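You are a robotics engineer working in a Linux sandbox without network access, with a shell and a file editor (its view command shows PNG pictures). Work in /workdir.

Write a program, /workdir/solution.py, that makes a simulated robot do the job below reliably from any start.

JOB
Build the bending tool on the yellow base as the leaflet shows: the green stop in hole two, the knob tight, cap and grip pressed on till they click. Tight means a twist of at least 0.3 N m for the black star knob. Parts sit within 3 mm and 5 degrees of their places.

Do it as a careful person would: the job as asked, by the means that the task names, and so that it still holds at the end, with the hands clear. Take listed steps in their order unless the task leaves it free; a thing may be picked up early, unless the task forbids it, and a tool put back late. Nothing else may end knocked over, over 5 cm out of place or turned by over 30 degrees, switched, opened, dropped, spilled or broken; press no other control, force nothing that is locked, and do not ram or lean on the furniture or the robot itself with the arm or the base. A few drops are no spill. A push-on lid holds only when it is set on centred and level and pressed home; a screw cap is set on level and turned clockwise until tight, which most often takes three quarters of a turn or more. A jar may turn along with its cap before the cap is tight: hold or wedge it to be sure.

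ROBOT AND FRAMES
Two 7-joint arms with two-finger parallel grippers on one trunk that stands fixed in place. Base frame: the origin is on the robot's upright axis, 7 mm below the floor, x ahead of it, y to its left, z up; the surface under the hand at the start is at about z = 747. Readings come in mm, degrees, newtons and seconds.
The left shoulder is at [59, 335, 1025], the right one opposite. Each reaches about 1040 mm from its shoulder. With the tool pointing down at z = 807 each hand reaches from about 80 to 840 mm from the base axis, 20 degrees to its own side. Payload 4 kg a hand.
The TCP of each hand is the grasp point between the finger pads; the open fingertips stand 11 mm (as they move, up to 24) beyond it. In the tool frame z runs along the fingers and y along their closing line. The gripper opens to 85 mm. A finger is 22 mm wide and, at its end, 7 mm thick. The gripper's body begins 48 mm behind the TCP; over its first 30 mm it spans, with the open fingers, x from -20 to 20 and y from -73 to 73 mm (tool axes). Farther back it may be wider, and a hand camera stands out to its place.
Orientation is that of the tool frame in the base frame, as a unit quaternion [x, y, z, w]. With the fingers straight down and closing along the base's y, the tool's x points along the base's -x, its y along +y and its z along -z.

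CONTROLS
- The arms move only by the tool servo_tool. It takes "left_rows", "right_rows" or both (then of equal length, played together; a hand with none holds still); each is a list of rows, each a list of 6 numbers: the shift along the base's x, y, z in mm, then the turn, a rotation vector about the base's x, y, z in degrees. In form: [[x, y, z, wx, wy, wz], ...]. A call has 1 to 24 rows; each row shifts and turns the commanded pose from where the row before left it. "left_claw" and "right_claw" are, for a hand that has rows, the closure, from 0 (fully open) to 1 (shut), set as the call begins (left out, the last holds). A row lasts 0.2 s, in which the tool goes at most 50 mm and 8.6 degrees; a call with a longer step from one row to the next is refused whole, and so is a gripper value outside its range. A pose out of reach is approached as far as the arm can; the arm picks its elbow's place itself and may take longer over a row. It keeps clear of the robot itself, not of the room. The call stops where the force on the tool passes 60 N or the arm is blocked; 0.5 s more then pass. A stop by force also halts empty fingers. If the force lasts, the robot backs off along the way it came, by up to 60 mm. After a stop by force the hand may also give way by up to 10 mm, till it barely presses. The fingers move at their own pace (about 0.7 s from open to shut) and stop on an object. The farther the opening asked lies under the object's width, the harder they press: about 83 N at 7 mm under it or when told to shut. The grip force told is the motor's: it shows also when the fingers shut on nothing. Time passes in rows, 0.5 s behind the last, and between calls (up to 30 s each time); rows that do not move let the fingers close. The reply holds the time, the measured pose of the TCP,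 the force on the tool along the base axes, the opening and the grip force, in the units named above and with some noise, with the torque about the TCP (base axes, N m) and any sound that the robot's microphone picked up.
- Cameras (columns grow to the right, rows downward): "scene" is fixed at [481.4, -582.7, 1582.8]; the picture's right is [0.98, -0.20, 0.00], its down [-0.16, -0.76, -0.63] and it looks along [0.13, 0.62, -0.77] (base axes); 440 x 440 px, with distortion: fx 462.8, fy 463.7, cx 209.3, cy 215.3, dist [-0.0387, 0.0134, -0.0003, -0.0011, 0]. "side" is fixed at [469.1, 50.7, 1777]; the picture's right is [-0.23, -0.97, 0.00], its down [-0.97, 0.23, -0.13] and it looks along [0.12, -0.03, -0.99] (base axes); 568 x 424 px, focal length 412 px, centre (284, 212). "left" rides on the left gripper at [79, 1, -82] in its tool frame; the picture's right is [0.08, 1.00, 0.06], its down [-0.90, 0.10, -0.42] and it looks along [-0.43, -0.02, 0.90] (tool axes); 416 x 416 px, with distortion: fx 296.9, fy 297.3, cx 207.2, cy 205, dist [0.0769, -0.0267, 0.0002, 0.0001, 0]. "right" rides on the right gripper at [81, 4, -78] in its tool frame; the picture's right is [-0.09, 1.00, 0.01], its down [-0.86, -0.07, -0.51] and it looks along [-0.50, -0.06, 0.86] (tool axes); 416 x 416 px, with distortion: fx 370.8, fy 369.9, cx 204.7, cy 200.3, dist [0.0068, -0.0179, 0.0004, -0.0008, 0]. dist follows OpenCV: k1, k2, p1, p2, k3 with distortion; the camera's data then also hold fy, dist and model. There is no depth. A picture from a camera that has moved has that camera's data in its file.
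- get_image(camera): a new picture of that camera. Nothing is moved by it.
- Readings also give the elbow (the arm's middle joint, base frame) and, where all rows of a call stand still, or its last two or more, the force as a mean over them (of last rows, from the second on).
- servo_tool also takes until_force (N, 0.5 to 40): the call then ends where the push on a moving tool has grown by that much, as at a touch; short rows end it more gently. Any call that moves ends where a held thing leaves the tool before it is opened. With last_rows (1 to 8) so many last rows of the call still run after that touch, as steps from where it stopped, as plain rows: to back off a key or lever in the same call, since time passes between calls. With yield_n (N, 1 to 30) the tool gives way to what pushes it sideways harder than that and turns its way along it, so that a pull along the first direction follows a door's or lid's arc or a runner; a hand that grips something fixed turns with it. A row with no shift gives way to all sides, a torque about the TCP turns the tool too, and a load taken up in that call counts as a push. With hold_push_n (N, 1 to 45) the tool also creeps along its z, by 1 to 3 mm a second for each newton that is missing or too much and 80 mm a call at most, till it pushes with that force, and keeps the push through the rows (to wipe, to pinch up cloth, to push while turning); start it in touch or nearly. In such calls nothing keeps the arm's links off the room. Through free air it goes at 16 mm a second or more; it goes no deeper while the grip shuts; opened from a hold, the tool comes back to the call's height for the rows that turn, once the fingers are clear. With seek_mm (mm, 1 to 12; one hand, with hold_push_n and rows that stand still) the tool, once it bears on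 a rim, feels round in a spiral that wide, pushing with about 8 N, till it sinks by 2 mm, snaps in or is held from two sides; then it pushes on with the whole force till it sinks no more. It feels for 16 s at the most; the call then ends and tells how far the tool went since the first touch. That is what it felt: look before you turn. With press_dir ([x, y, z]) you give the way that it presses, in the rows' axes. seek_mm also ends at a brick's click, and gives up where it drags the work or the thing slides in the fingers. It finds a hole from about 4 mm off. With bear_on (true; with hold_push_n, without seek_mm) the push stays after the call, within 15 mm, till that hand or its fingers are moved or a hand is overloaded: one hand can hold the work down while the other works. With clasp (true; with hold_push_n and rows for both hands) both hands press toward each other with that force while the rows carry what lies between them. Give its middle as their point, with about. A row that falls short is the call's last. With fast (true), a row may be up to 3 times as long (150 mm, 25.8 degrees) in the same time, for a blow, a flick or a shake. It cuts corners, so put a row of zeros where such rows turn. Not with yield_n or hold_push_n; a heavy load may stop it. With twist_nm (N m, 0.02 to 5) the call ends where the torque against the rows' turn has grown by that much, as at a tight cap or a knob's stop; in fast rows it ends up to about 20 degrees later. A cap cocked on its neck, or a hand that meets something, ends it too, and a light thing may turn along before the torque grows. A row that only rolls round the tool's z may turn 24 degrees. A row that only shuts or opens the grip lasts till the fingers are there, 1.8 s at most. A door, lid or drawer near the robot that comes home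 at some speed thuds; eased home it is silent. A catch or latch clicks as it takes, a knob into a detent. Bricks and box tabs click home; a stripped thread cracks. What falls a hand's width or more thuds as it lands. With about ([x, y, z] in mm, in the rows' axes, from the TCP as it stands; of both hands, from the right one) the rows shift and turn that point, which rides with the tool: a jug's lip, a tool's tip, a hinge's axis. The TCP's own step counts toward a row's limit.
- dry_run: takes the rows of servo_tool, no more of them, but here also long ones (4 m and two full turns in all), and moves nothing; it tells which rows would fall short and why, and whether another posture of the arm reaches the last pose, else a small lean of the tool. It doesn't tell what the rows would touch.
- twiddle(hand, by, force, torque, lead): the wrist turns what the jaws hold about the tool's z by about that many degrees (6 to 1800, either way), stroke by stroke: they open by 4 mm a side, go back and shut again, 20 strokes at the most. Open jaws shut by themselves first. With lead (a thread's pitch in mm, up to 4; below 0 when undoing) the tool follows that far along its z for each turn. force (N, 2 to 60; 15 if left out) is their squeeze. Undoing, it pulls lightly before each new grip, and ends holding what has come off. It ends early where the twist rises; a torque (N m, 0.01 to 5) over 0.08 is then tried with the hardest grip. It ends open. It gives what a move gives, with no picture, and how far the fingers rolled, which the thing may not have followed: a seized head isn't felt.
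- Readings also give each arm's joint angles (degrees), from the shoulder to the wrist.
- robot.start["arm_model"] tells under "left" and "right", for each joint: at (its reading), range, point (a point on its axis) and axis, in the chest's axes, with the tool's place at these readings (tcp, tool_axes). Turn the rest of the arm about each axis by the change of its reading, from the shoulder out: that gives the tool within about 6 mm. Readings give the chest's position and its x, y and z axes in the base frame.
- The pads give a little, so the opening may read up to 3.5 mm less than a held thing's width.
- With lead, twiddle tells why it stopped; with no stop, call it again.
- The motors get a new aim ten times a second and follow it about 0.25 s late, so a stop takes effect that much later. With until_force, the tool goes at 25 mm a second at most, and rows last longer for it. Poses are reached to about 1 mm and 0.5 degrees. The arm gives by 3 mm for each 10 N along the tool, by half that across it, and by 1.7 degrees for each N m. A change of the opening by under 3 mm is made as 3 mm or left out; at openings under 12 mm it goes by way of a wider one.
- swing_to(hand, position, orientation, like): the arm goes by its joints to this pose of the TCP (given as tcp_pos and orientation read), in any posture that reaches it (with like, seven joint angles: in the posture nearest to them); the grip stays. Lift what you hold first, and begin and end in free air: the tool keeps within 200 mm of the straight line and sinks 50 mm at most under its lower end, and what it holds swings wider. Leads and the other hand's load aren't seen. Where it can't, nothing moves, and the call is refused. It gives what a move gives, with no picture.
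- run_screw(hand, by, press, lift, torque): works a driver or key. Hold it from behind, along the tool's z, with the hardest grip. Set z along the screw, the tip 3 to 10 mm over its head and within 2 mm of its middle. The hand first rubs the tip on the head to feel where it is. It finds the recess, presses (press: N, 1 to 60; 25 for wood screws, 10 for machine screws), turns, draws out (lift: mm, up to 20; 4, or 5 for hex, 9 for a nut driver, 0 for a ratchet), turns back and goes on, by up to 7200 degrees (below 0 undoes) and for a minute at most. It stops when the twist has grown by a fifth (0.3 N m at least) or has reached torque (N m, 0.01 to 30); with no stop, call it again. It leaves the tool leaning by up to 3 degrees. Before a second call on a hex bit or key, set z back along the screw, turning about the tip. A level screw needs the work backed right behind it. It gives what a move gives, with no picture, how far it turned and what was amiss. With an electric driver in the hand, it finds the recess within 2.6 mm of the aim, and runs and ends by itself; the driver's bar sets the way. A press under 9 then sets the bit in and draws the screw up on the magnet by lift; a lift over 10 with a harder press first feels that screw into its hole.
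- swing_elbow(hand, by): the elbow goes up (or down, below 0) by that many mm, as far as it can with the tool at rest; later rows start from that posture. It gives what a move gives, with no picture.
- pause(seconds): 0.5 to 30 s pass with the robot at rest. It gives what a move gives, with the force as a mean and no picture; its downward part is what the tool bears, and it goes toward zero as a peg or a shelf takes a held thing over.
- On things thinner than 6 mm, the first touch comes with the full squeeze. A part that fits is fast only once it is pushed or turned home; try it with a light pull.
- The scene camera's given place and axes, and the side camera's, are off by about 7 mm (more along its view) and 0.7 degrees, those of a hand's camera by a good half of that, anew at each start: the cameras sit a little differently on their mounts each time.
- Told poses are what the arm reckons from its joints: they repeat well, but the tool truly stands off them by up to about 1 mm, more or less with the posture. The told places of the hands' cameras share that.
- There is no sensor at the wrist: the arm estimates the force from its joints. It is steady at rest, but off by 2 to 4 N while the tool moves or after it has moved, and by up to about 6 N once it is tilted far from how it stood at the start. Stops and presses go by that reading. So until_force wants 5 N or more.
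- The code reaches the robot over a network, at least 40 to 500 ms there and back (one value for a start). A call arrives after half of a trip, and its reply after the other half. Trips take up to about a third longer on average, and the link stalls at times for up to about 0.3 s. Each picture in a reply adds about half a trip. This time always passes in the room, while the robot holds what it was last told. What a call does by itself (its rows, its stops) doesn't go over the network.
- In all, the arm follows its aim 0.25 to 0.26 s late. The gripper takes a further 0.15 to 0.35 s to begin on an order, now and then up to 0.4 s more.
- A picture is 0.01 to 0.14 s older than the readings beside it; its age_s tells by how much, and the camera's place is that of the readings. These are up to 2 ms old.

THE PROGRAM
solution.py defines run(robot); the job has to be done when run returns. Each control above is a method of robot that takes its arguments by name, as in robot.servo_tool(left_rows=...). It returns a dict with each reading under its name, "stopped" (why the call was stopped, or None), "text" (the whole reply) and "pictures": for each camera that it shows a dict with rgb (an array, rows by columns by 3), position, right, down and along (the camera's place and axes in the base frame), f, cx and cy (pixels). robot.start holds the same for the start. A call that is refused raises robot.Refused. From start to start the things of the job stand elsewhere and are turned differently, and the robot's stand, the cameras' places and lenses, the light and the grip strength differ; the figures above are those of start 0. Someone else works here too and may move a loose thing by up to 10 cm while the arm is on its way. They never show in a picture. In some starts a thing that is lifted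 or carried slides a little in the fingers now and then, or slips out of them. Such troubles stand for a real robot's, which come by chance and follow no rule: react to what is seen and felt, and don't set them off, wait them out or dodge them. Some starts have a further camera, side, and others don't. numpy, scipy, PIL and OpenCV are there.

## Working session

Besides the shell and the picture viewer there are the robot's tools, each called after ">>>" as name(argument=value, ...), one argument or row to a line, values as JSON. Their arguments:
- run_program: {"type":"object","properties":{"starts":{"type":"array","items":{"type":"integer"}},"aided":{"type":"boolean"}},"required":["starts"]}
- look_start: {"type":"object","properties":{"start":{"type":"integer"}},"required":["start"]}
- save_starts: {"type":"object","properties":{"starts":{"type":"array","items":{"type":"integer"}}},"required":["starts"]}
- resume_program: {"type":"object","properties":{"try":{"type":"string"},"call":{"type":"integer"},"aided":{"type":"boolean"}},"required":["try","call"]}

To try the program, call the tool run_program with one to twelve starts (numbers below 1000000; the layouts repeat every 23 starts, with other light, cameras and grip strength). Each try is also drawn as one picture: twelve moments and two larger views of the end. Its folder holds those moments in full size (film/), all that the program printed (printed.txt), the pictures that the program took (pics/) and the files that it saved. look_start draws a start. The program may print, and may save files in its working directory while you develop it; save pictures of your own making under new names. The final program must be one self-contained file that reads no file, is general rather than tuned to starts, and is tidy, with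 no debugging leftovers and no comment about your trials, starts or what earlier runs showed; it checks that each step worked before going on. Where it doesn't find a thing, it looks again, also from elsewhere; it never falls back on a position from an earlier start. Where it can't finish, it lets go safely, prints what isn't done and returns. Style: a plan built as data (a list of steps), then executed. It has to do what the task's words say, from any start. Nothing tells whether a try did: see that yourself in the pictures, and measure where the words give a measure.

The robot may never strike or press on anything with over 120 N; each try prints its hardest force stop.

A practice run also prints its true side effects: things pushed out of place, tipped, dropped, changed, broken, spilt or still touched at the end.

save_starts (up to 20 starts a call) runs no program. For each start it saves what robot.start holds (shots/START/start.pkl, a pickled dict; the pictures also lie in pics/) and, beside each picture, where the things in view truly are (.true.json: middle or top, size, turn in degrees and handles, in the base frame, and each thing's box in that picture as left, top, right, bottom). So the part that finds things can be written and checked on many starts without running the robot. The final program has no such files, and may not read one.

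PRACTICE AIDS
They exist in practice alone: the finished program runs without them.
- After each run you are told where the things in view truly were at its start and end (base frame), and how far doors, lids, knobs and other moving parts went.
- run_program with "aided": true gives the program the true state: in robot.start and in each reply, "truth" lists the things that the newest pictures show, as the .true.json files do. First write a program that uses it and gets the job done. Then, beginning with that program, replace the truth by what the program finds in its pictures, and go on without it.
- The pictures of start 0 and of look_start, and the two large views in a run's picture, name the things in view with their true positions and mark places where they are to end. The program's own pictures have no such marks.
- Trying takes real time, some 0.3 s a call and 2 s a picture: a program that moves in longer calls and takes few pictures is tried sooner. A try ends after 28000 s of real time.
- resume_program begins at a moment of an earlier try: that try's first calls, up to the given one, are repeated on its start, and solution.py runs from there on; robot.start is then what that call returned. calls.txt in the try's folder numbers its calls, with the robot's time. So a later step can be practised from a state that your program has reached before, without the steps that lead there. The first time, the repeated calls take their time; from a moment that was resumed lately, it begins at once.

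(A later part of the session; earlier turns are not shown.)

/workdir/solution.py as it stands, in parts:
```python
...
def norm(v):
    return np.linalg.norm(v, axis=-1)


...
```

View /workdir/runs/047_start214/film.png

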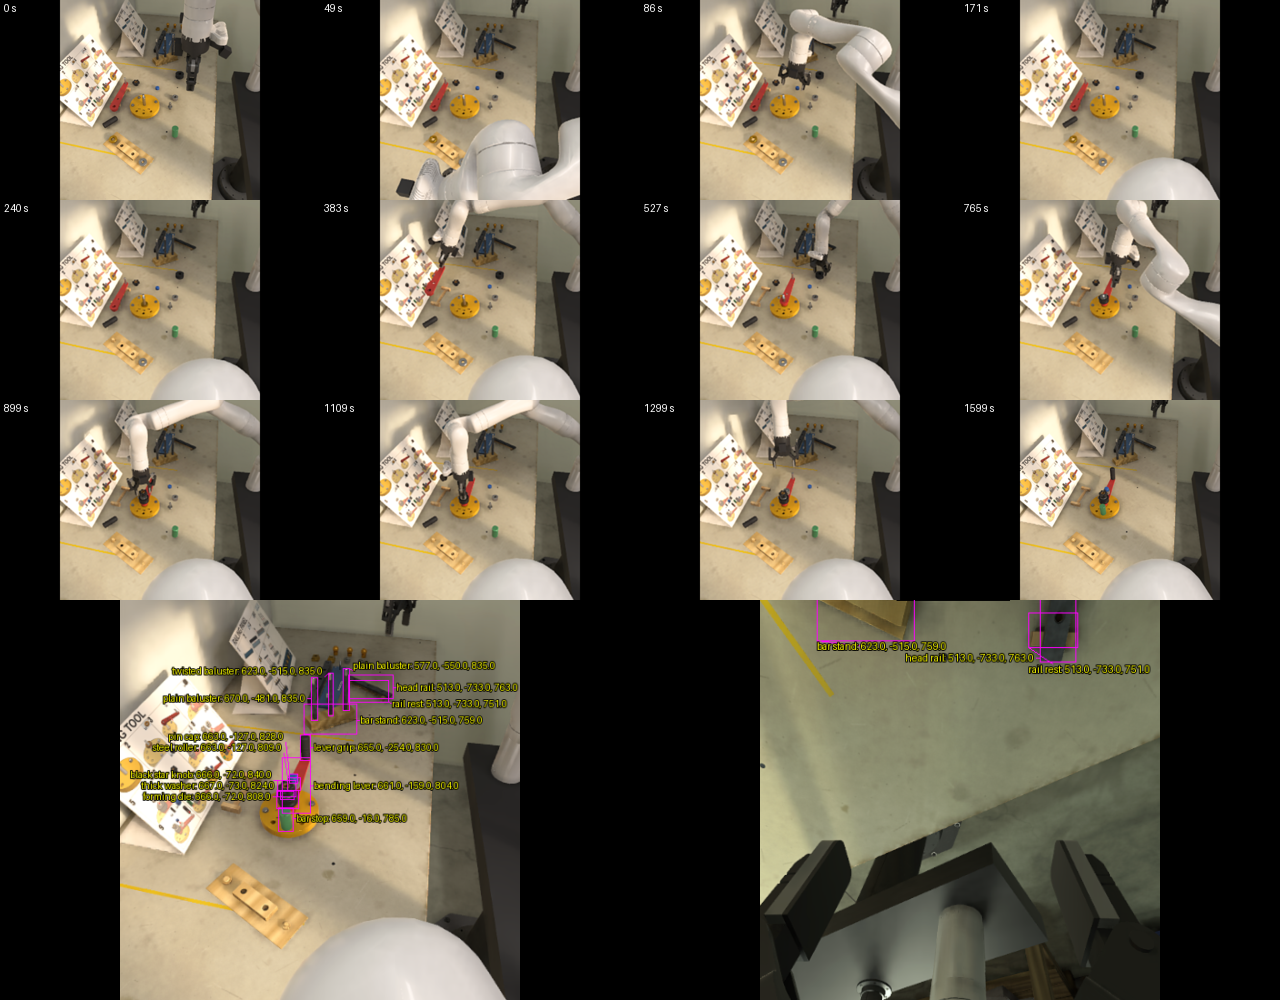

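>>> run_program(
  starts=[224,225,226,227,228,229,230,231,232,233,234],
  aided=false,
)

```text
start 224: the program ran to its end; ended at 1671 s after 911 calls; force stops 0; side effects: none; picture: runs/049_start224/film.png
truly, at the start (base frame, mm): bar stop middle [451.0, 137.0, 769.0], turned -45.0 degrees; thrust ring middle [746.0, 354.0, 749.0], turned 43.0 degrees; bending lever middle [753.0, -71.0, 762.0], turned -157.0 degrees; forming die middle [449.0, -97.0, 749.0], turned -104.0 degrees; thick washer middle [583.0, 330.0, 748.0], turned 92.0 degrees; roller pin middle [462.0, 262.0, 760.0], turned 147.0 degrees; steel roller middle [825.0, -173.0, 747.0], turned 179.0 degrees; black star knob middle [589.0, 410.0, 749.0], turned -47.0 degrees; pin cap middle [767.0, -213.0, 744.0], turned 74.0 degrees; lever grip middle [620.0, -38.0, 750.0], turned -12.0 degrees; plain baluster middle [656.0, -230.0, 829.0], turned -124.0 degrees; twisted baluster middle [703.0, -263.0, 829.0], turned -124.0 degrees; pin holder middle [664.0, 342.0, 746.0], turned -82.0 degrees
truly, at the end (base frame, mm): bar stop middle [627.0, 148.0, 775.0], turned -137.0 degrees; thrust ring middle [642.0, 99.0, 760.0], turned -72.0 degrees; bending lever middle [651.0, 22.0, 792.0], turned -83.0 degrees; forming die middle [642.0, 99.0, 796.0], turned 15.0 degrees; thick washer middle [642.0, 99.0, 810.0], turned -46.0 degrees; roller pin middle [648.0, 50.0, 793.0], turned 58.0 degrees; steel roller middle [648.0, 50.0, 797.0], turned -76.0 degrees; black star knob middle [642.0, 99.0, 824.0], turned 174.0 degrees; pin cap middle [648.0, 50.0, 813.0], turned -124.0 degrees; lever grip middle [662.0, -64.0, 816.0], turned -130.0 degrees; head rail middle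 [625.0, -547.0, 755.0], turned -101.0 degrees; rail rest middle [625.0, -547.0, 744.0], turned -101.0 degrees
the right hand was stopped (stopped in row 6 (right hand): the held thing left the tool; the commanded pose is now the measured one)
The bending tool is built.

start 225: the program ran to its end; ended at 1502 s after 945 calls; force stops 0; side effects: none; picture: runs/049_start225/film.png
truly, at the start (base frame, mm): bar stop middle [649.0, 282.0, 773.0], turned 0.0 degrees; thrust ring middle [709.0, 179.0, 750.0], turned -63.0 degrees; bending lever middle [765.0, -36.0, 774.0], turned -81.0 degrees; forming die middle [461.0, -108.0, 750.0], turned 152.0 degrees; thick washer middle [544.0, 94.0, 749.0], turned 133.0 degrees; roller pin middle [455.0, 103.0, 762.0], turned -57.0 degrees; steel roller middle [694.0, -289.0, 748.0], turned -29.0 degrees; black star knob middle [341.0, 58.0, 750.0], turned 101.0 degrees; pin cap middle [620.0, -191.0, 745.0], turned 52.0 degrees; lever grip middle [684.0, -153.0, 751.0], turned -26.0 degrees; pin holder middle [626.0, 137.0, 746.0], turned -63.0 degrees; plain baluster middle [554.0, -432.0, 828.0], turned -126.0 degrees; twisted baluster middle [601.0, -467.0, 828.0], turned -126.0 degrees; plain baluster middle [648.0, -501.0, 828.0], turned -126.0 degrees; bar stand middle [601.0, -467.0, 752.0], turned -126.0 degrees; lever rest middle [754.0, -61.0, 747.0], turned -85.0 degrees
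truly, at the end (base frame, mm): bar stop middle [582.0, 11.0, 780.0], turned -114.0 degrees; thrust ring middle [596.0, -45.0, 763.0], turned -168.0 degrees; bending lever middle [604.0, -133.0, 798.0], turned -85.0 degrees; forming die middle [596.0, -45.0, 803.0], turned -163.0 degrees; thick washer middle [597.0, -45.0, 819.0], turned -142.0 degrees; roller pin middle [601.0, -101.0, 800.0], turned -9.0 degrees; steel roller middle [601.0, -101.0, 804.0], turned 109.0 degrees; black star knob middle [596.0, -45.0, 835.0], turned 67.0 degrees; pin cap middle [601.0, -101.0, 823.0], turned 123.0 degrees; lever grip middle [613.0, -230.0, 825.0], turned 108.0 degrees; plain baluster middle [554.0, -432.0, 828.0], turned -126.0 degrees; twisted baluster middle [601.0, -467.0, 828.0], turned -126.0 degrees; plain baluster middle [648.0, -501.0, 828.0], turned -126.0 degrees; head rail middle [535.0, -674.0, 756.0], turned -84.0 degrees; rail rest middle [535.0, -674.0, 745.0], turned -84.0 degrees; bar stand middle [601.0, -467.0, 752.0], turned -126.0 degrees
The bending tool is built.

start 226: the program ran to its end; ended at 1656 s after 919 calls; force stops 0; side effects: none; picture: runs/049_start226/film.png
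truly, at the start (base frame, mm): bar stop middle [552.0, -109.0, 772.0], turned -132.0 degrees; thrust ring middle [848.0, 170.0, 749.0], turned -26.0 degrees; bending lever middle [805.0, -92.0, 773.0], turned -106.0 degrees; forming die middle [701.0, -176.0, 749.0], turned -3.0 degrees; thick washer middle [689.0, 254.0, 748.0], turned 48.0 degrees; roller pin middle [522.0, 75.0, 761.0], turned 131.0 degrees; steel roller middle [474.0, -49.0, 747.0], turned 176.0 degrees; black star knob middle [618.0, -277.0, 749.0], turned 31.0 degrees; pin cap middle [375.0, -215.0, 744.0], turned -43.0 degrees; lever grip middle [689.0, -304.0, 750.0], turned -155.0 degrees; plain baluster middle [654.0, -405.0, 828.0], turned -40.0 degrees; twisted baluster middle [617.0, -449.0, 828.0], turned -40.0 degrees; plain baluster middle [580.0, -494.0, 828.0], turned -40.0 degrees; pin holder middle [769.0, 212.0, 746.0], turned -117.0 degrees; bar stand middle [617.0, -449.0, 752.0], turned -40.0 degrees
truly, at the end (base frame, mm): bar stop middle [648.0, 24.0, 778.0], turned 156.0 degrees; thrust ring middle [653.0, -32.0, 761.0], turned -95.0 degrees; bending lever middle [645.0, -117.0, 796.0], turned -95.0 degrees; forming die middle [653.0, -32.0, 800.0], turned -15.0 degrees; thick washer middle [653.0, -32.0, 816.0], turned 83.0 degrees; roller pin middle [648.0, -85.0, 797.0], turned -171.0 degrees; steel roller middle [648.0, -86.0, 802.0], turned 150.0 degrees; black star knob middle [653.0, -32.0, 831.0], turned 170.0 degrees; pin cap middle [648.0, -86.0, 819.0], turned -17.0 degrees; lever grip middle [637.0, -210.0, 822.0], turned 179.0 degrees; plain baluster middle [580.0, -494.0, 828.0], turned -40.0 degrees; twisted baluster middle [617.0, -449.0, 828.0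], turned -40.0 degrees; head rail middle [452.0, -668.0, 756.0], turned -83.0 degrees; rail rest middle [452.0, -668.0, 744.0], turned -83.0 degrees; plain baluster middle [654.0, -405.0, 828.0], turned -40.0 degrees; bar stand middle [617.0, -449.0, 752.0], turned -40.0 degrees
The bending tool is built.

start 227: the program ran to its end; ended at 1545 s after 857 calls; force stops 0; side effects: none; picture: runs/049_start227/film.png
truly, at the start (base frame, mm): bar stop middle [428.0, 210.0, 769.0], turned -168.0 degrees; thrust ring middle [662.0, 214.0, 748.0], turned 75.0 degrees; bending lever middle [711.0, -49.0, 770.0], turned -86.0 degrees; forming die middle [490.0, 150.0, 748.0], turned -75.0 degrees; thick washer middle [499.0, 257.0, 747.0], turned -111.0 degrees; roller pin middle [597.0, 340.0, 759.0], turned 136.0 degrees; steel roller middle [721.0, -315.0, 746.0], turned 83.0 degrees; black star knob middle [514.0, -127.0, 748.0], turned -77.0 degrees; pin cap middle [653.0, -202.0, 743.0], turned -12.0 degrees; lever grip middle [736.0, 116.0, 749.0], turned 97.0 degrees; plain baluster middle [611.0, -327.0, 827.0], turned -142.0 degrees; twisted baluster middle [647.0, -372.0, 827.0], turned -142.0 degrees; pin holder middle [580.0, 236.0, 744.0], turned -105.0 degrees; plain baluster middle [683.0, -418.0, 827.0], turned -142.0 degrees; bar stand middle [647.0, -372.0, 751.0], turned -142.0 degrees; lever rest middle [719.0, -51.0, 745.0], turned -79.0 degrees
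truly, at the end (base frame, mm): bar stop middle [567.0, 62.0, 775.0], turned -141.0 degrees; thrust ring middle [578.0, 10.0, 759.0], turned 91.0 degrees; bending lever middle [578.0, -70.0, 792.0], turned -89.0 degrees; forming die middle [577.0, 10.0, 796.0], turned -76.0 degrees; thick washer middle [578.0, 10.0, 811.0], turned -133.0 degrees; roller pin middle [578.0, -40.0, 793.0], turned 102.0 degrees; steel roller middle [578.0, -41.0, 797.0], turned 94.0 degrees; black star knob middle [577.0, 10.0, 825.0], turned -23.0 degrees; pin cap middle [578.0, -41.0, 814.0], turned 68.0 degrees; lever grip middle [580.0, -159.0, 816.0], turned -148.0 degrees; head rail middle [487.0, -628.0, 754.0], turned -129.0 degrees; rail rest middle [487.0, -628.0, 743.0], turned -129.0 degrees; twisted baluster middle [647.0, -372.0, 827.0], turned -142.0 degrees; plain baluster middle [683.0, -418.0, 827.0], turned -142.0 degrees; plain baluster middle [611.0, -327.0, 827.0], turned -142.0 degrees; bar stand middle [647.0, -372.0, 751.0], turned -142.0 degrees
The bending tool is built.

start 228: the program ran to its end; ended at 1897 s after 960 calls; force stops 0; side effects: none; picture: runs/049_start228/film.png
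truly, at the start (base frame, mm): bar stop middle [607.0, 83.0, 782.0], turned 81.0 degrees; thrust ring middle [763.0, 194.0, 759.0], turned -110.0 degrees; bending lever middle [798.0, -127.0, 783.0], turned -95.0 degrees; forming die middle [724.0, 64.0, 759.0], turned -16.0 degrees; thick washer middle [590.0, 256.0, 758.0], turned -95.0 degrees; roller pin middle [520.0, 62.0, 771.0], turned 100.0 degrees; steel roller middle [725.0, -48.0, 757.0], turned 131.0 degrees; black star knob middle [449.0, -256.0, 759.0], turned -116.0 degrees; pin cap middle [551.0, -153.0, 754.0], turned 50.0 degrees; lever grip middle [454.0, -59.0, 760.0], turned 91.0 degrees; plain baluster middle [648.0, -394.0, 837.0], turned -51.0 degrees; twisted baluster middle [603.0, -430.0, 837.0], turned -51.0 degrees; plain baluster middle [557.0, -466.0, 837.0], turned -51.0 degrees; pin holder middle [676.0, 225.0, 755.0], turned -110.0 degrees
truly, at the end (base frame, mm): bar stop middle [622.0, 19.0, 788.0], turned -31.0 degrees; thrust ring middle [630.0, -38.0, 771.0], turned -55.0 degrees; bending lever middle [626.0, -126.0, 807.0], turned -92.0 degrees; forming die middle [629.0, -38.0, 811.0], turned -48.0 degrees; thick washer middle [630.0, -39.0, 827.0], turned -137.0 degrees; roller pin middle [627.0, -93.0, 808.0], turned 168.0 degrees; steel roller middle [627.0, -94.0, 813.0], turned -158.0 degrees; black star knob middle [629.0, -38.0, 843.0], turned -34.0 degrees; pin cap middle [627.0, -94.0, 831.0], turned 143.0 degrees; lever grip middle [621.0, -222.0, 833.0], turned 75.0 degrees; plain baluster middle [557.0, -466.0, 837.0], turned -51.0 degrees; twisted baluster middle [603.0, -430.0, 837.0], turned -51.0 degrees; head rail middle [496.0, -684.0, 764.0],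 turned -128.0 degrees; rail rest middle [496.0, -684.0, 753.0], turned -128.0 degrees; plain baluster middle [648.0, -394.0, 837.0], turned -51.0 degrees; bar stand middle [603.0, -430.0, 761.0], turned -51.0 degrees
neither hand can take the roller to its seat
neither hand can take the roller to its seat
The bending tool is built.

start 229: the program ran to its end; ended at 1745 s after 902 calls; force stops 0; side effects: none; picture: runs/049_start229/film.png
truly, at the start (base frame, mm): bar stop middle [760.0, 231.0, 778.0], turned -162.0 degrees; thrust ring middle [659.0, 225.0, 757.0], turned 44.0 degrees; bending lever middle [762.0, -125.0, 779.0], turned -108.0 degrees; forming die middle [733.0, 116.0, 757.0], turned -13.0 degrees; thick washer middle [516.0, 127.0, 756.0], turned -53.0 degrees; roller pin middle [842.0, 238.0, 768.0], turned 16.0 degrees; steel roller middle [552.0, -258.0, 755.0], turned -4.0 degrees; black star knob middle [492.0, 40.0, 757.0], turned 180.0 degrees; pin cap middle [468.0, -199.0, 752.0], turned 92.0 degrees; lever grip middle [669.0, -106.0, 758.0], turned 28.0 degrees; plain baluster middle [605.0, -422.0, 836.0], turned -57.0 degrees; twisted baluster middle [557.0, -454.0, 836.0], turned -57.0 degrees; plain baluster middle [508.0, -486.0, 836.0], turned -57.0 degrees; bar stand middle [557.0, -454.0, 760.0], turned -57.0 degrees; pin holder middle [587.0, 176.0, 753.0], turned -55.0 degrees; lever rest middle [766.0, -158.0, 754.0], turned -100.0 degrees
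truly, at the end (base frame, mm): bar stop middle [602.0, 21.0, 784.0], turned 132.0 degrees; thrust ring middle [608.0, -33.0, 769.0], turned -30.0 degrees; bending lever middle [602.0, -115.0, 802.0], turned -94.0 degrees; forming die middle [608.0, -33.0, 806.0], turned 6.0 degrees; thick washer middle [608.0, -32.0, 821.0], turned -114.0 degrees; roller pin middle [605.0, -84.0, 803.0], turned 68.0 degrees; steel roller middle [605.0, -85.0, 807.0], turned -12.0 degrees; black star knob middle [608.0, -33.0, 836.0], turned 27.0 degrees; pin cap middle [605.0, -85.0, 825.0], turned 73.0 degrees; lever grip middle [596.0, -206.0, 827.0], turned -158.0 degrees; plain baluster middle [508.0, -486.0, 836.0], turned -57.0 degrees; twisted baluster middle [557.0, -454.0, 836.0], turned -57.0 degrees; plain baluster middle [605.0, -422.0, 836.0], turned -57.0 degrees; head rail middle [436.0, -686.0, 763.0], turned -48.0 degrees; rail rest middle [436.0, -686.0, 752.0], turned -48.0 degrees; bar stand middle [557.0, -454.0, 760.0], turned -57.0 degrees
The bending tool is built.

start 230: the program ran to its end; ended at 1748 s after 1080 calls; force stops 0; side effects: none; picture: runs/049_start230/film.png
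truly, at the start (base frame, mm): bar stop middle [656.0, 155.0, 781.0], turned 162.0 degrees; thrust ring middle [707.0, 258.0, 759.0], turned -24.0 degrees; bending lever middle [536.0, -74.0, 772.0], turned 124.0 degrees; forming die middle [841.0, -236.0, 759.0], turned 95.0 degrees; thick washer middle [533.0, 235.0, 758.0], turned 81.0 degrees; roller pin middle [464.0, 133.0, 770.0], turned -91.0 degrees; steel roller middle [707.0, 120.0, 757.0], turned -69.0 degrees; black star knob middle [737.0, -292.0, 759.0], turned -63.0 degrees; pin cap middle [678.0, -232.0, 754.0], turned -154.0 degrees; lever grip middle [562.0, 111.0, 760.0], turned -66.0 degrees; pin holder middle [620.0, 247.0, 755.0], turned -82.0 degrees
truly, at the end (base frame, mm): bar stop middle [669.0, 54.0, 787.0], turned 118.0 degrees; thrust ring middle [692.0, 3.0, 771.0], turned -26.0 degrees; bending lever middle [712.0, -77.0, 805.0], turned -76.0 degrees; forming die middle [692.0, 4.0, 809.0], turned 120.0 degrees; thick washer middle [692.0, 4.0, 824.0], turned 16.0 degrees; roller pin middle [704.0, -47.0, 806.0], turned -30.0 degrees; steel roller middle [704.0, -48.0, 810.0], turned -97.0 degrees; black star knob middle [692.0, 4.0, 839.0], turned -144.0 degrees; pin cap middle [704.0, -48.0, 828.0], turned -101.0 degrees; lever grip middle [734.0, -167.0, 830.0], turned -91.0 degrees
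the right hand was stopped (stopped in row 2 (right hand): the held thing left the tool; the commanded pose is now the measured one)
the left hand was stopped (stopped in row 6 (left hand): the held thing left the tool; the commanded pose is now the measured one)
The bending tool is built.

start 231: the program ran to its end; ended at 2018 s after 1143 calls; force stops 0; side effects: none; picture: runs/049_start231/film.png
truly, at the start (base frame, mm): bar stop middle [462.0, 138.0, 770.0], turned -176.0 degrees; thrust ring middle [706.0, 329.0, 748.0], turned -73.0 degrees; bending lever middle [675.0, -127.0, 761.0], turned -160.0 degrees; forming die middle [597.0, 422.0, 748.0], turned 53.0 degrees; thick washer middle [540.0, 277.0, 747.0], turned 122.0 degrees; roller pin middle [729.0, 214.0, 759.0], turned 115.0 degrees; steel roller middle [515.0, 57.0, 746.0], turned -178.0 degrees; black star knob middle [490.0, -104.0, 748.0], turned -87.0 degrees; pin cap middle [749.0, -267.0, 743.0], turned 88.0 degrees; lever grip middle [556.0, -54.0, 749.0], turned 104.0 degrees; pin holder middle [623.0, 303.0, 744.0], turned -73.0 degrees; plain baluster middle [691.0, -367.0, 827.0], turned -96.0 degrees; lever rest middle [745.0, 10.0, 745.0], turned -129.0 degrees
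truly, at the end (base frame, mm): bar stop middle [631.0, 105.0, 776.0], turned 106.0 degrees; thrust ring middle [650.0, 54.0, 760.0], turned -97.0 degrees; bending lever middle [668.0, -26.0, 793.0], turned -78.0 degrees; forming die middle [651.0, 54.0, 798.0], turned 119.0 degrees; thick washer middle [651.0, 55.0, 813.0], turned 80.0 degrees; roller pin middle [662.0, 4.0, 794.0], turned 22.0 degrees; steel roller middle [662.0, 4.0, 799.0], turned -174.0 degrees; black star knob middle [651.0, 54.0, 827.0], turned -93.0 degrees; pin cap middle [662.0, 4.0, 816.0], turned 159.0 degrees; lever grip middle [687.0, -116.0, 818.0], turned 143.0 degrees; head rail middle [652.0, -653.0, 754.0], turned -43.0 degrees; rail rest middle [652.0, -653.0, 743.0], turned -43.0 degrees; plain baluster middle [691.0, -367.0, 827.0], turned -96.0 degrees; twisted baluster middle [749.0, -373.0, 827.0], turned -96.0 degrees
the right hand was stopped (stopped in row 4 (right hand): the held thing left the tool; the commanded pose is now the measured one)
the right hand was stopped (stopped in row 4 (right hand): the held thing left the tool; the commanded pose is now the measured one)
the right hand was stopped (stopped in row 17 (right hand): the held thing left the tool; the commanded pose is now the measured one)
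The bending tool is built.

start 232: the program ran to its end; ended at 1708 s after 1038 calls; force stops 0; side effects: none; picture: runs/049_start232/film.png
truly, at the start (base frame, mm): bar stop middle [451.0, 63.0, 772.0], turned -120.0 degrees; thrust ring middle [669.0, 378.0, 751.0], turned -42.0 degrees; bending lever middle [660.0, -170.0, 764.0], turned -172.0 degrees; forming die middle [519.0, -124.0, 751.0], turned -4.0 degrees; thick washer middle [542.0, 276.0, 750.0], turned -45.0 degrees; roller pin middle [619.0, 170.0, 762.0], turned -24.0 degrees; steel roller middle [452.0, 273.0, 749.0], turned -133.0 degrees; black star knob middle [764.0, 326.0, 751.0], turned -56.0 degrees; pin cap middle [682.0, -227.0, 747.0], turned -83.0 degrees; lever grip middle [574.0, -52.0, 752.0], turned 83.0 degrees; plain baluster middle [622.0, -317.0, 831.0], turned -94.0 degrees; twisted baluster middle [680.0, -321.0, 831.0], turned -94.0 degrees; pin holder middle [606.0, 327.0, 748.0], turned -51.0 degrees; plain baluster middle [738.0, -325.0, 831.0], turned -94.0 degrees
truly, at the end (base frame, mm): bar stop middle [581.0, 119.0, 777.0], turned -83.0 degrees; thrust ring middle [595.0, 70.0, 762.0], turned -144.0 degrees; bending lever middle [603.0, -6.0, 794.0], turned -84.0 degrees; forming die middle [595.0, 70.0, 798.0], turned 67.0 degrees; thick washer middle [596.0, 71.0, 812.0], turned -47.0 degrees; roller pin middle [600.0, 22.0, 795.0], turned -139.0 degrees; steel roller middle [600.0, 22.0, 799.0], turned -46.0 degrees; black star knob middle [595.0, 70.0, 826.0], turned -14.0 degrees; pin cap middle [600.0, 22.0, 815.0], turned -37.0 degrees; lever grip middle [612.0, -91.0, 817.0], turned 77.0 degrees; head rail middle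 [562.0, -625.0, 758.0], turned -43.0 degrees; rail rest middle [562.0, -625.0, 747.0], turned -43.0 degrees; plain baluster middle [622.0, -317.0, 831.0], turned -94.0 degrees; twisted baluster middle [680.0, -321.0, 831.0], turned -94.0 degrees; pin holder middle [606.0, 327.0, 748.0], turned -51.0 degrees
the left hand was stopped (stopped in row 8 (left hand): the held thing left the tool; the commanded pose is now the measured one)
the cap did not click
The bending tool is built.

start 233: the simulator could not run this start; take another

start 234: the program ran to its end; ended at 1765 s after 1104 calls; force stops 0; side effects: none; picture: runs/049_start234/film.png
truly, at the start (base frame, mm): bar stop middle [695.0, 55.0, 772.0], turned -77.0 degrees; thrust ring middle [697.0, 426.0, 746.0], turned 64.0 degrees; bending lever middle [803.0, 174.0, 772.0], turned -80.0 degrees; forming die middle [532.0, -113.0, 751.0], turned 87.0 degrees; thick washer middle [541.0, 383.0, 750.0], turned 109.0 degrees; roller pin middle [596.0, 501.0, 762.0], turned 180.0 degrees; steel roller middle [496.0, 120.0, 749.0], turned 4.0 degrees; black star knob middle [510.0, 286.0, 751.0], turned -35.0 degrees; pin cap middle [645.0, -146.0, 746.0], turned 131.0 degrees; lever grip middle [556.0, 80.0, 752.0], turned 109.0 degrees; plain baluster middle [621.0, -289.0, 830.0], turned -73.0 degrees; twisted baluster middle [676.0, -271.0, 830.0], turned -73.0 degrees; plain baluster middle [732.0, -254.0, 830.0], turned -73.0 degrees; bar stand middle [676.0, -271.0, 754.0], turned -73.0 degrees; pin holder middle [624.0, 390.0, 747.0], turned -85.0 degrees
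truly, at the end (base frame, mm): bar stop middle [619.0, 224.0, 777.0], turned 175.0 degrees; thrust ring middle [634.0, 175.0, 762.0], turned 19.0 degrees; bending lever middle [644.0, 96.0, 794.0], turned -83.0 degrees; forming die middle [635.0, 174.0, 798.0], turned 151.0 degrees; thick washer middle [635.0, 175.0, 813.0], turned 82.0 degrees; steel roller middle [641.0, 125.0, 799.0], turned 17.0 degrees; black star knob middle [634.0, 174.0, 827.0], turned -123.0 degrees; pin cap middle [641.0, 125.0, 816.0], turned 176.0 degrees; lever grip middle [655.0, 9.0, 818.0], turned -140.0 degrees; head rail middle [664.0, -556.0, 757.0], turned -82.0 degrees; rail rest middle [664.0, -556.0, 746.0], turned -82.0 degrees; plain baluster middle [621.0, -289.0, 830.0], turned -73.0 degrees; pin holder middle [624.0, 390.0, 747.0], turned -85.0 degrees; twisted baluster middle [676.0, -271.0, 830.0], turned -73.0 degrees
the left hand was stopped (stopped in row 5 (left hand): the held thing left the tool; the commanded pose is now the measured one)
the left hand was stopped (stopped in row 6 (left hand): the held thing left the tool; the commanded pose is now the measured one)
The bending tool is built.
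```

>>> run_program(
  starts=[256],
  aided=false,
)

```text
start 256: the program ran to its end; ended at 2018 s after 927 calls; force stops 0; side effects: none; picture: runs/050_start256/film.png
truly, at the start (base frame, mm): bar stop middle [556.0, 263.0, 767.0], turned -123.0 degrees; thrust ring middle [786.0, 395.0, 744.0], turned 13.0 degrees; bending lever middle [567.0, -94.0, 758.0], turned 159.0 degrees; forming die middle [679.0, 30.0, 744.0], turned -95.0 degrees; thick washer middle [602.0, 387.0, 743.0], turned 84.0 degrees; roller pin middle [424.0, 379.0, 756.0], turned 6.0 degrees; steel roller middle [415.0, 269.0, 741.0], turned 100.0 degrees; black star knob middle [496.0, 30.0, 744.0], turned 123.0 degrees; pin cap middle [414.0, -165.0, 738.0], turned 125.0 degrees; lever grip middle [603.0, -6.0, 745.0], turned 118.0 degrees; head rail middle [510.0, -515.0, 749.0], turned -130.0 degrees; rail rest middle [510.0, -515.0, 738.0], turned -130.0 degrees; plain baluster middle [597.0, -317.0, 822.0], turned -72.0 degrees; pin holder middle [694.0, 391.0, 740.0], turned -88.0 degrees; twisted baluster middle [652.0, -299.0, 822.0], turned -72.0 degrees; foot rail middle [762.0, -517.0, 743.0], turned -111.0 degrees
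truly, at the end (base frame, mm): bar stop middle [600.0, 210.0, 773.0], turned 175.0 degrees; thrust ring middle [612.0, 154.0, 756.0], turned -106.0 degrees; bending lever middle [616.0, 67.0, 792.0], turned -88.0 degrees; forming die middle [612.0, 154.0, 796.0], turned -173.0 degrees; thick washer middle [613.0, 154.0, 812.0], turned 106.0 degrees; roller pin middle [614.0, 99.0, 793.0], turned -53.0 degrees; steel roller middle [615.0, 99.0, 797.0], turned 105.0 degrees; black star knob middle [612.0, 154.0, 828.0], turned 114.0 degrees; pin cap middle [614.0, 99.0, 816.0], turned 102.0 degrees; lever grip middle [620.0, -30.0, 819.0], turned 50.0 degrees; head rail middle [510.0, -515.0, 749.0], turned -130.0 degrees; rail rest middle [510.0, -515.0, 738.0], turned -130.0 degrees; plain baluster middle [597.0, -317.0, 822.0], turned -72.0 degrees; twisted baluster middle [652.0, -299.0, 822.0], turned -72.0 degrees
the knob is no longer where it was
The bending tool is built.
```

```bash
cd /workdir && export OMP_NUM_THREADS=1; cat dev/t22.py; python dev/t22.py 049_start234 641 125 803 700 40 24
```

```text
# crops of a clean run's pictures around a point: RUN x y z FROM [half] [count]
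import sys,glob,json,os,cv2,numpy as np
run=sys.argv[1]; P=np.array(sys.argv[2:5],float); lo=int(sys.argv[5]); h=int(sys.argv[6]); N=int(sys.argv[7]); ims=[]
for f in sorted(glob.glob(f'/workdir/runs/{run}/pics/*t.json'),key=lambda f:int(os.path.basename(f).split('_')[0])):
    n=int(os.path.basename(f).split('_')[0])
    if n<lo: continue
    c=json.load(open(f)); q=np.array([c['right'],c['down'],c['along']])@(P-c['position']); uv=q[:2]/q[2]*c['f']+[c['cx'],c['cy']]
    if q[2]>0 and (uv>25).all() and uv[0]<390 and uv[1]<290:
        im=cv2.resize(cv2.getRectSubPix(cv2.imread(f[:-4]+'png'),(2*h,2*h),tuple(map(float,uv))),(240,240),interpolation=cv2.INTER_CUBIC); cv2.putText(im,str(n),(3,14),0,.5,(255,255,255),1); ims.append(im)
    if len(ims)==N: break
ims+=[ims[0]*0]*(-len(ims)%5)
cv2.imwrite('/workdir/pics/m.png',np.vstack([np.hstack(ims[i:i+5]) for i in range(0,len(ims),5)]))
```

View /workdir/pics/m.png

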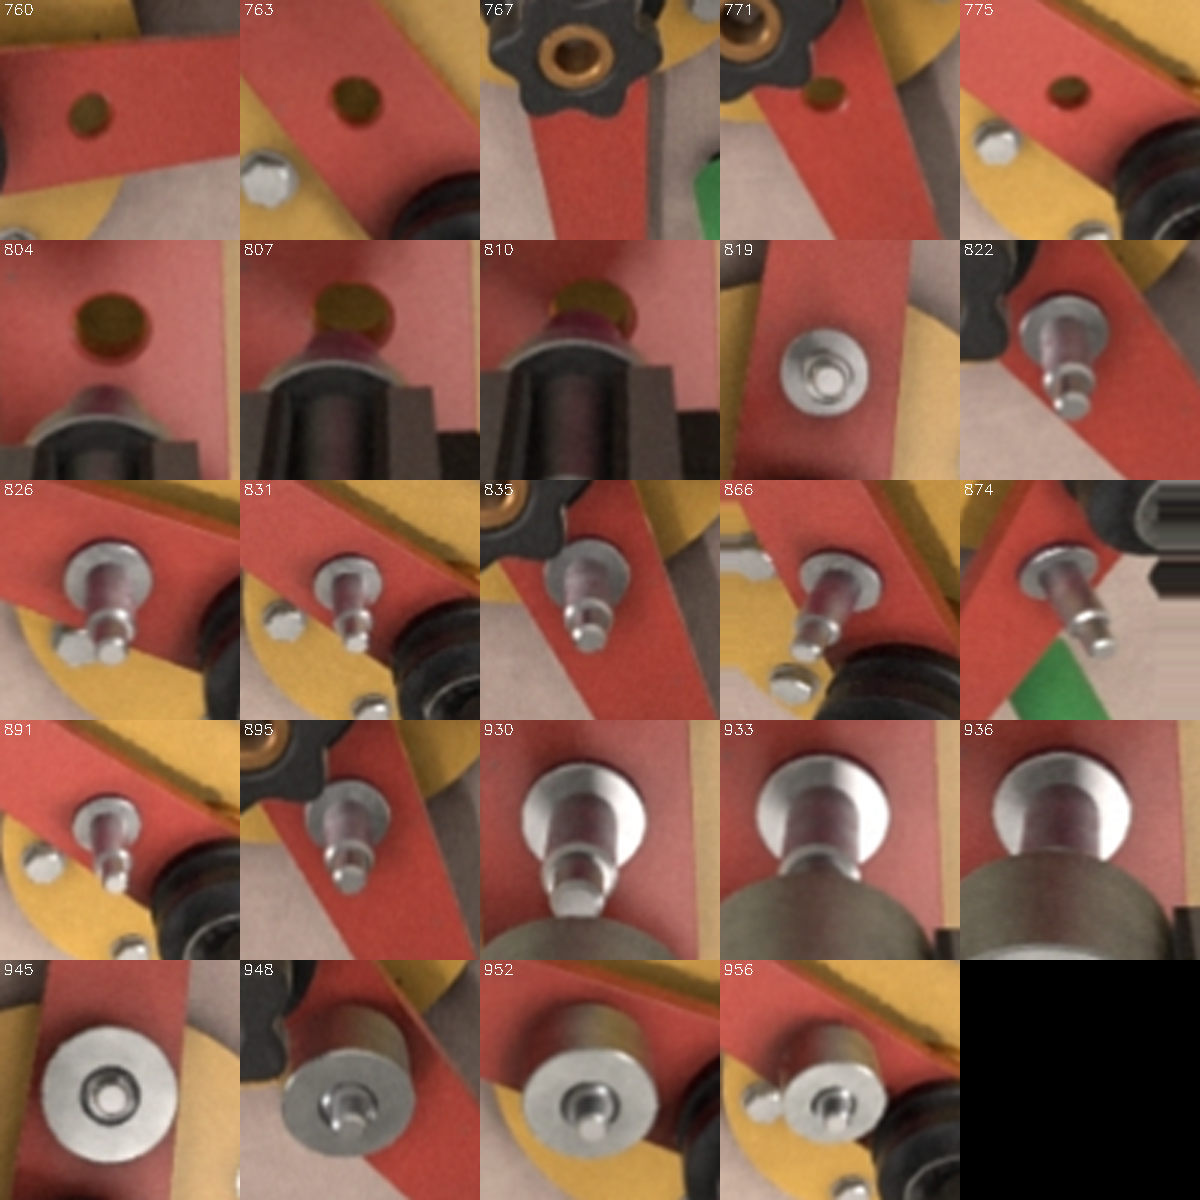

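View /workdir/runs/049_start228/film.png

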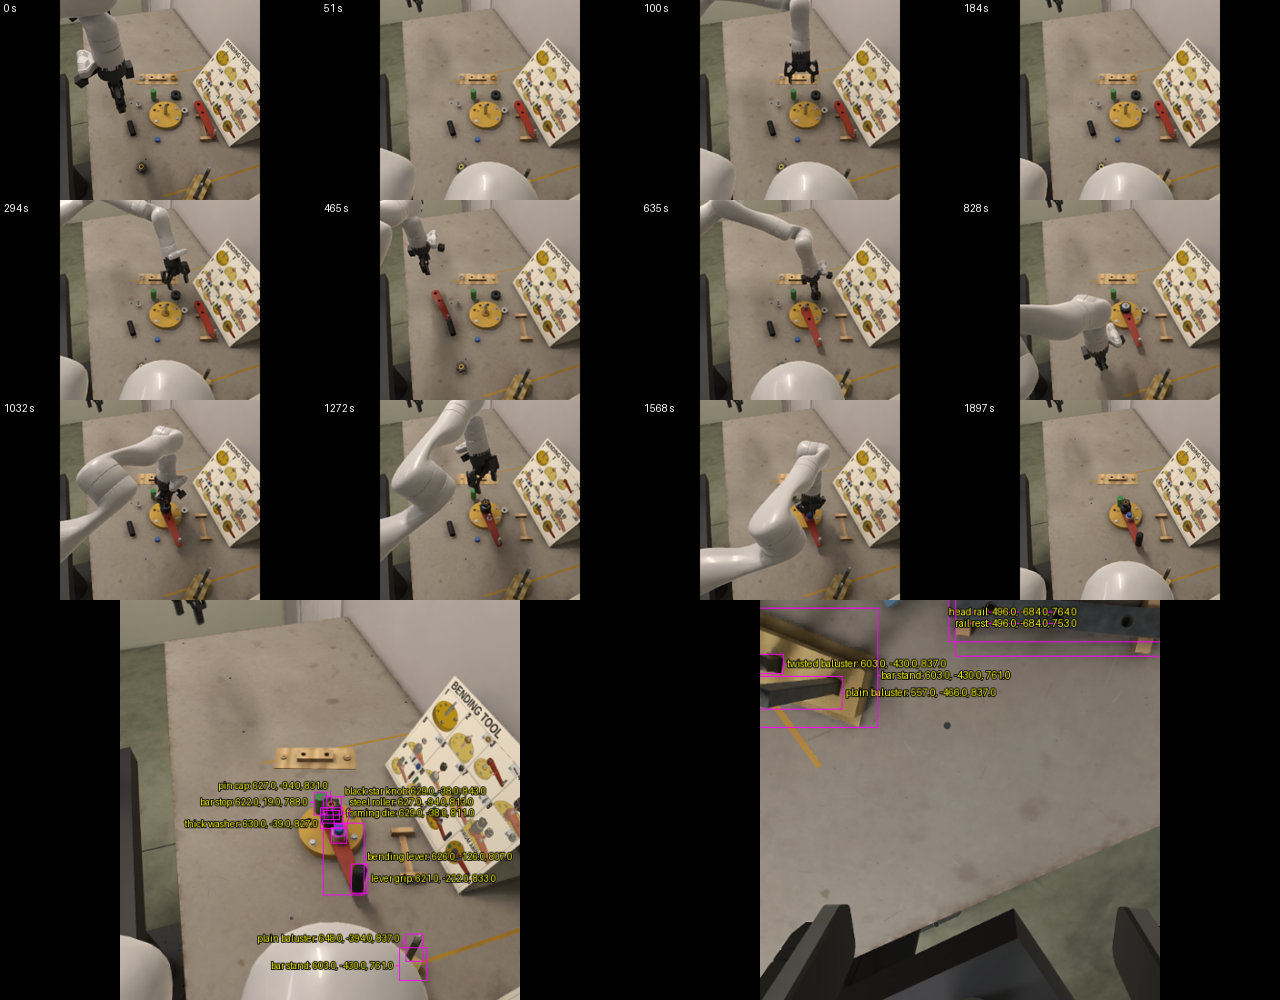

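```bash
cd /workdir && export OMP_NUM_THREADS=1 && python dev/t22.py 049_start232 600 22 815 800 40 25; grep -n "sounds" solution.py; python - <<'E'
import numpy as np
# true end positions: stop, ring, lever(+yaw), die, washer, roller, knob, cap, grip
D={212:[(631,88,781),(647,33,764),(657,-53,799),(647,33,804),(647,33,820),(654,-21,805),(647,33,835),(654,-21,823),(668,-148,826)],
213:[(614,92,777),(628,41,762),(635,-37,794),(628,41,798),(627,42,813),(632,-8,800),(628,41,827),(632,-8,816),(642,-124,819)],
214:[(659,-16,785),(666,-72,769),(661,-159,804),(666,-72,808),(667,-73,824),(663,-127,809),(666,-72,840),(663,-127,828),(655,-254,830)],
215:[(669,-71,780),(673,-121,765),(666,-199,797),(673,-122,801),(673,-122,815),(668,-170,802),(673,-122,829),(668,-171,818),(658,-284,820)],
216:[(598,239,785),(613,187,769),(619,104,802),(612,187,807),(613,186,822),(617,135,808),(613,187,837),(617,135,825),(626,13,828)],
217:[(659,118,782),(676,69,767),(687,-9,799),(676,69,803),(676,68,817),(683,20,804),(676,69,831),(683,20,821),(700,-94,823)],
218:[(606,35,771),(623,-18,755),(636,-103,790),(624,-18,794),(624,-18,810),(631,-72,795),(623,-18,825),(631,-72,813),(650,-196,816)],
219:[(650,-27,776),(649,-79,761),(633,-155,793),(649,-79,797),(650,-79,812),(639,-127,798),(649,-79,826),(639,-127,815),(616,-240,817)],
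220:[(636,25,787),(636,-28,772),(621,-107,804),(635,-28,809),(636,-28,823),(627,-78,810),(636,-28,838),(626,-78,827),(606,-195,829)],
221:[(615,17,773),(624,-40,757),(622,-127,792),(624,-40,797),(625,-40,813),(623,-95,798),(624,-40,828),(623,-95,816),(620,-223,819)],
222:[(624,177,772),(635,127,757),(639,48,788),(635,126,793),(636,127,807),(638,77,794),(635,126,821),(637,77,810),(643,-39,812)],
223:[(627,53,784),(636,2,769),(636,-76,801),(636,2,806),(637,3,820),(636,-47,807),(636,2,834),(636,-47,823),(636,-164,826)],
224:[(627,148,775),(642,99,760),(651,22,792),(642,99,796),(642,99,810),(648,50,797),(642,99,824),(648,50,813),(662,-64,816)],
225:[(582,11,780),(596,-45,763),(604,-133,798),(596,-45,803),(597,-45,819),(601,-101,804),(596,-45,835),(601,-101,823),(613,-230,825)],
226:[(648,24,778),(653,-32,761),(645,-117,796),(653,-32,800),(653,-32,816),(648,-86,802),(653,-32,831),(648,-86,819),(637,-210,822)],
227:[(567,62,775),(578,10,759),(578,-70,792),(577,10,796),(578,10,811),(578,-41,797),(577,10,825),(578,-41,814),(580,-159,816)],
228:[(622,19,788),(630,-38,771),(626,-126,807),(629,-38,811),(630,-39,827),(627,-94,813),(629,-38,843),(627,-94,831),(621,-222,833)],
229:[(602,21,784),(608,-33,769),(602,-115,802),(608,-33,806),(608,-32,821),(605,-85,807),(608,-33,836),(605,-85,825),(596,-206,827)],
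230:[(669,54,787),(692,3,771),(712,-77,805),(692,4,809),(692,4,824),(704,-48,810),(692,4,839),(704,-48,828),(734,-167,830)],
231:[(631,105,776),(650,54,760),(668,-26,793),(651,54,798),(651,55,813),(662,4,799),(651,54,827),(662,4,816),(687,-116,818)],
232:[(581,119,777),(595,70,762),(603,-6,794),(595,70,798),(596,71,812),(600,22,799),(595,70,826),(600,22,815),(612,-91,817)],
234:[(619,224,777),(634,175,762),(644,96,794),(635,174,798),(635,175,813),(641,125,799),(634,174,827),(641,125,816),(655,9,818)],
256:[(600,210,773),(612,154,756),(616,67,792),(612,154,796),(613,154,812),(615,99,797),(612,154,828),(614,99,816),(620,-30,819)]}
a=np.radians(190)
N=np.array([(55*np.cos(a),55*np.sin(a),40),(0,0,24),(83,0,59),(0,0,62),(0,0,77),(52,0,63),(0,0,92),(52,0,81),(175,0,85)])
from scipy.optimize import least_squares
for k,v in D.items():
    v=np.array(v,float)
    def f(x):
        c,s=np.cos(x[3]),np.sin(x[3]); return (x[4]*N@np.array([[c,-s,0],[s,c,0],[0,0,1]]).T+x[:3]-v).ravel()
    r=least_squares(f,[*v[1],-1.5,1]); print(k,'scale %.2f worst %.1f mm'%(r.x[4],np.linalg.norm(r.fun.reshape(-1,3),axis=1).max()),end='; ')
E
echo; cat runs/047_*/printed.txt runs/049_*/printed.txt runs/050_*/printed.txt | sed 's/.*left the tool.*/DROP/' | sort | uniq -c; grep -l "left the tool" runs/047_*/printed.txt runs/049_*/printed.txt runs/050_*/printed.txt | wc -l
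```

```text
585:        self.aim, self.load, self.bias, self.last_seen, self.sounds = self.tool, None, None, None, ''
617:        self.sounds += f" {reply.get('heard') or ''}"
1547:        hand.bias, hand.last_seen, hand.sounds = seen.pose.inv() @ fit_held(seen, view, 3)[0].pose, view.tool, ''
1794:            if 'snap' not in hand.sounds:
1797:            if 'snap' not in hand.sounds:
1801:        if 'snap' not in hand.sounds:
212 scale 1.04 worst 1.4 mm; 213 scale 0.95 worst 1.3 mm; 214 scale 1.04 worst 1.8 mm; 215 scale 0.93 worst 1.8 mm; 216 scale 0.99 worst 1.5 mm; 217 scale 0.94 worst 1.3 mm; 218 scale 1.03 worst 1.4 mm; 219 scale 0.94 worst 1.5 mm; 220 scale 0.97 worst 1.6 mm; 221 scale 1.05 worst 1.4 mm; 222 scale 0.94 worst 2.0 mm; 223 scale 0.95 worst 1.4 mm; 224 scale 0.94 worst 1.1 mm; 225 scale 1.06 worst 2.0 mm; 226 scale 1.02 worst 1.5 mm; 227 scale 0.97 worst 1.9 mm; 228 scale 1.05 worst 2.1 mm; 229 scale 0.99 worst 1.6 mm; 230 scale 1.00 worst 1.7 mm; 231 scale 0.99 worst 2.1 mm; 232 scale 0.93 worst 1.7 mm; 234 scale 0.95 worst 1.7 mm; 256 scale 1.05 worst 1.0 mm; 
     11 DROP
     23 The bending tool is built.
      2 neither hand can take the roller to its seat
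      1 the cap did not click
      1 the die is no longer where it was
      1 the knob did not get tight
      3 the knob is no longer where it was
      1 the roller is no longer where it was
7
```

View /workdir/pics/m.png

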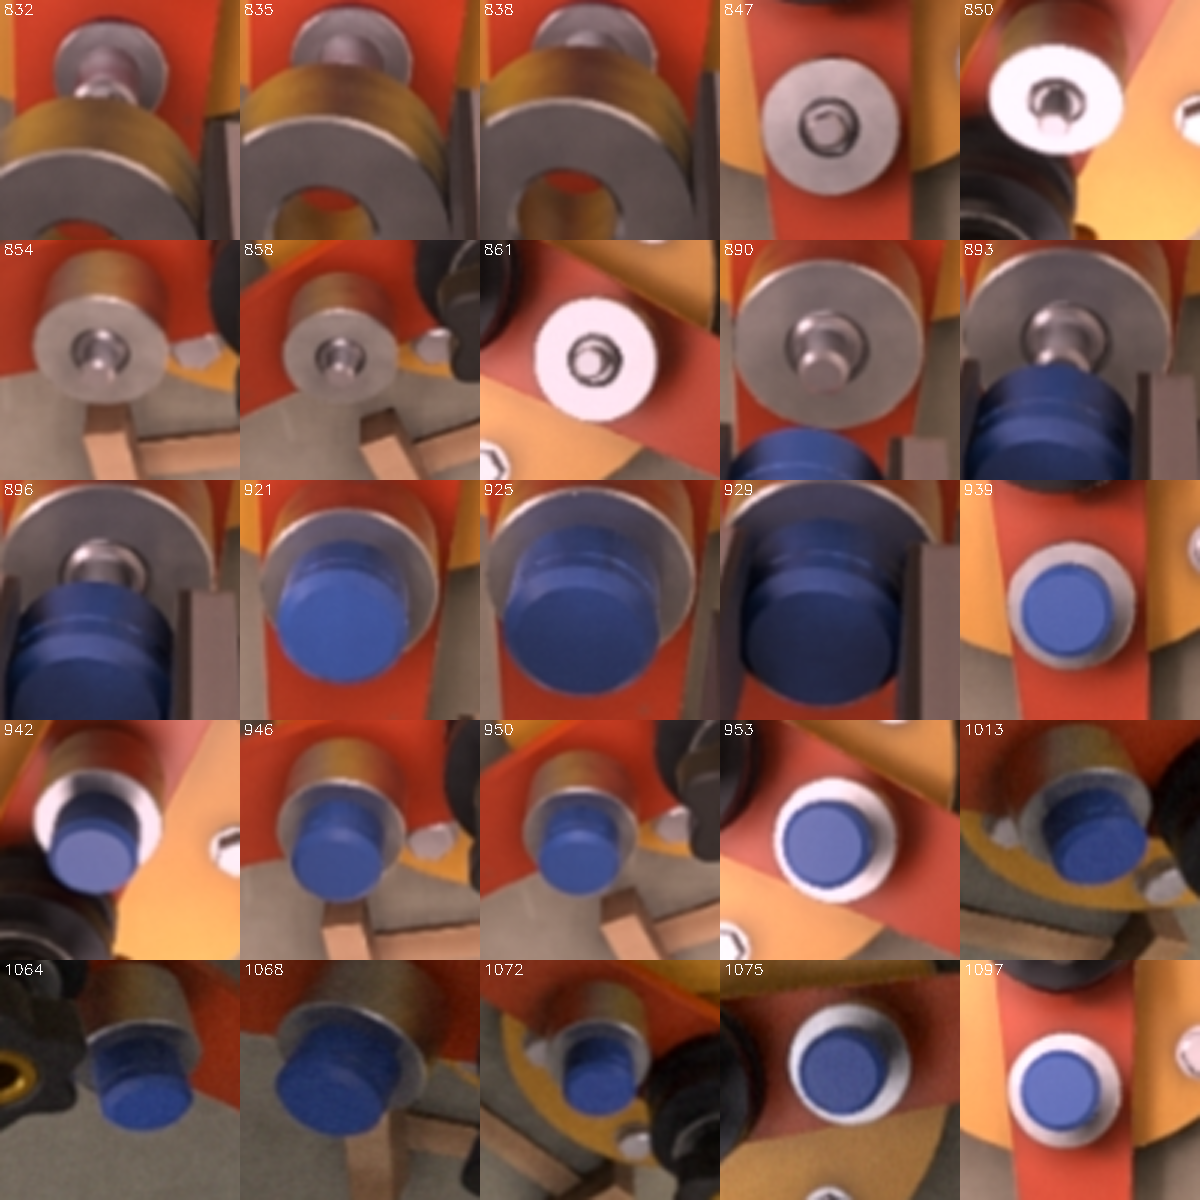

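```bash
cd /workdir && cmp solution.py runs/050_start256/solution.py && cmp solution.py runs/047_start212/solution.py && python -m py_compile solution.py && echo "final = tested version"
```

```text
final = tested version
```

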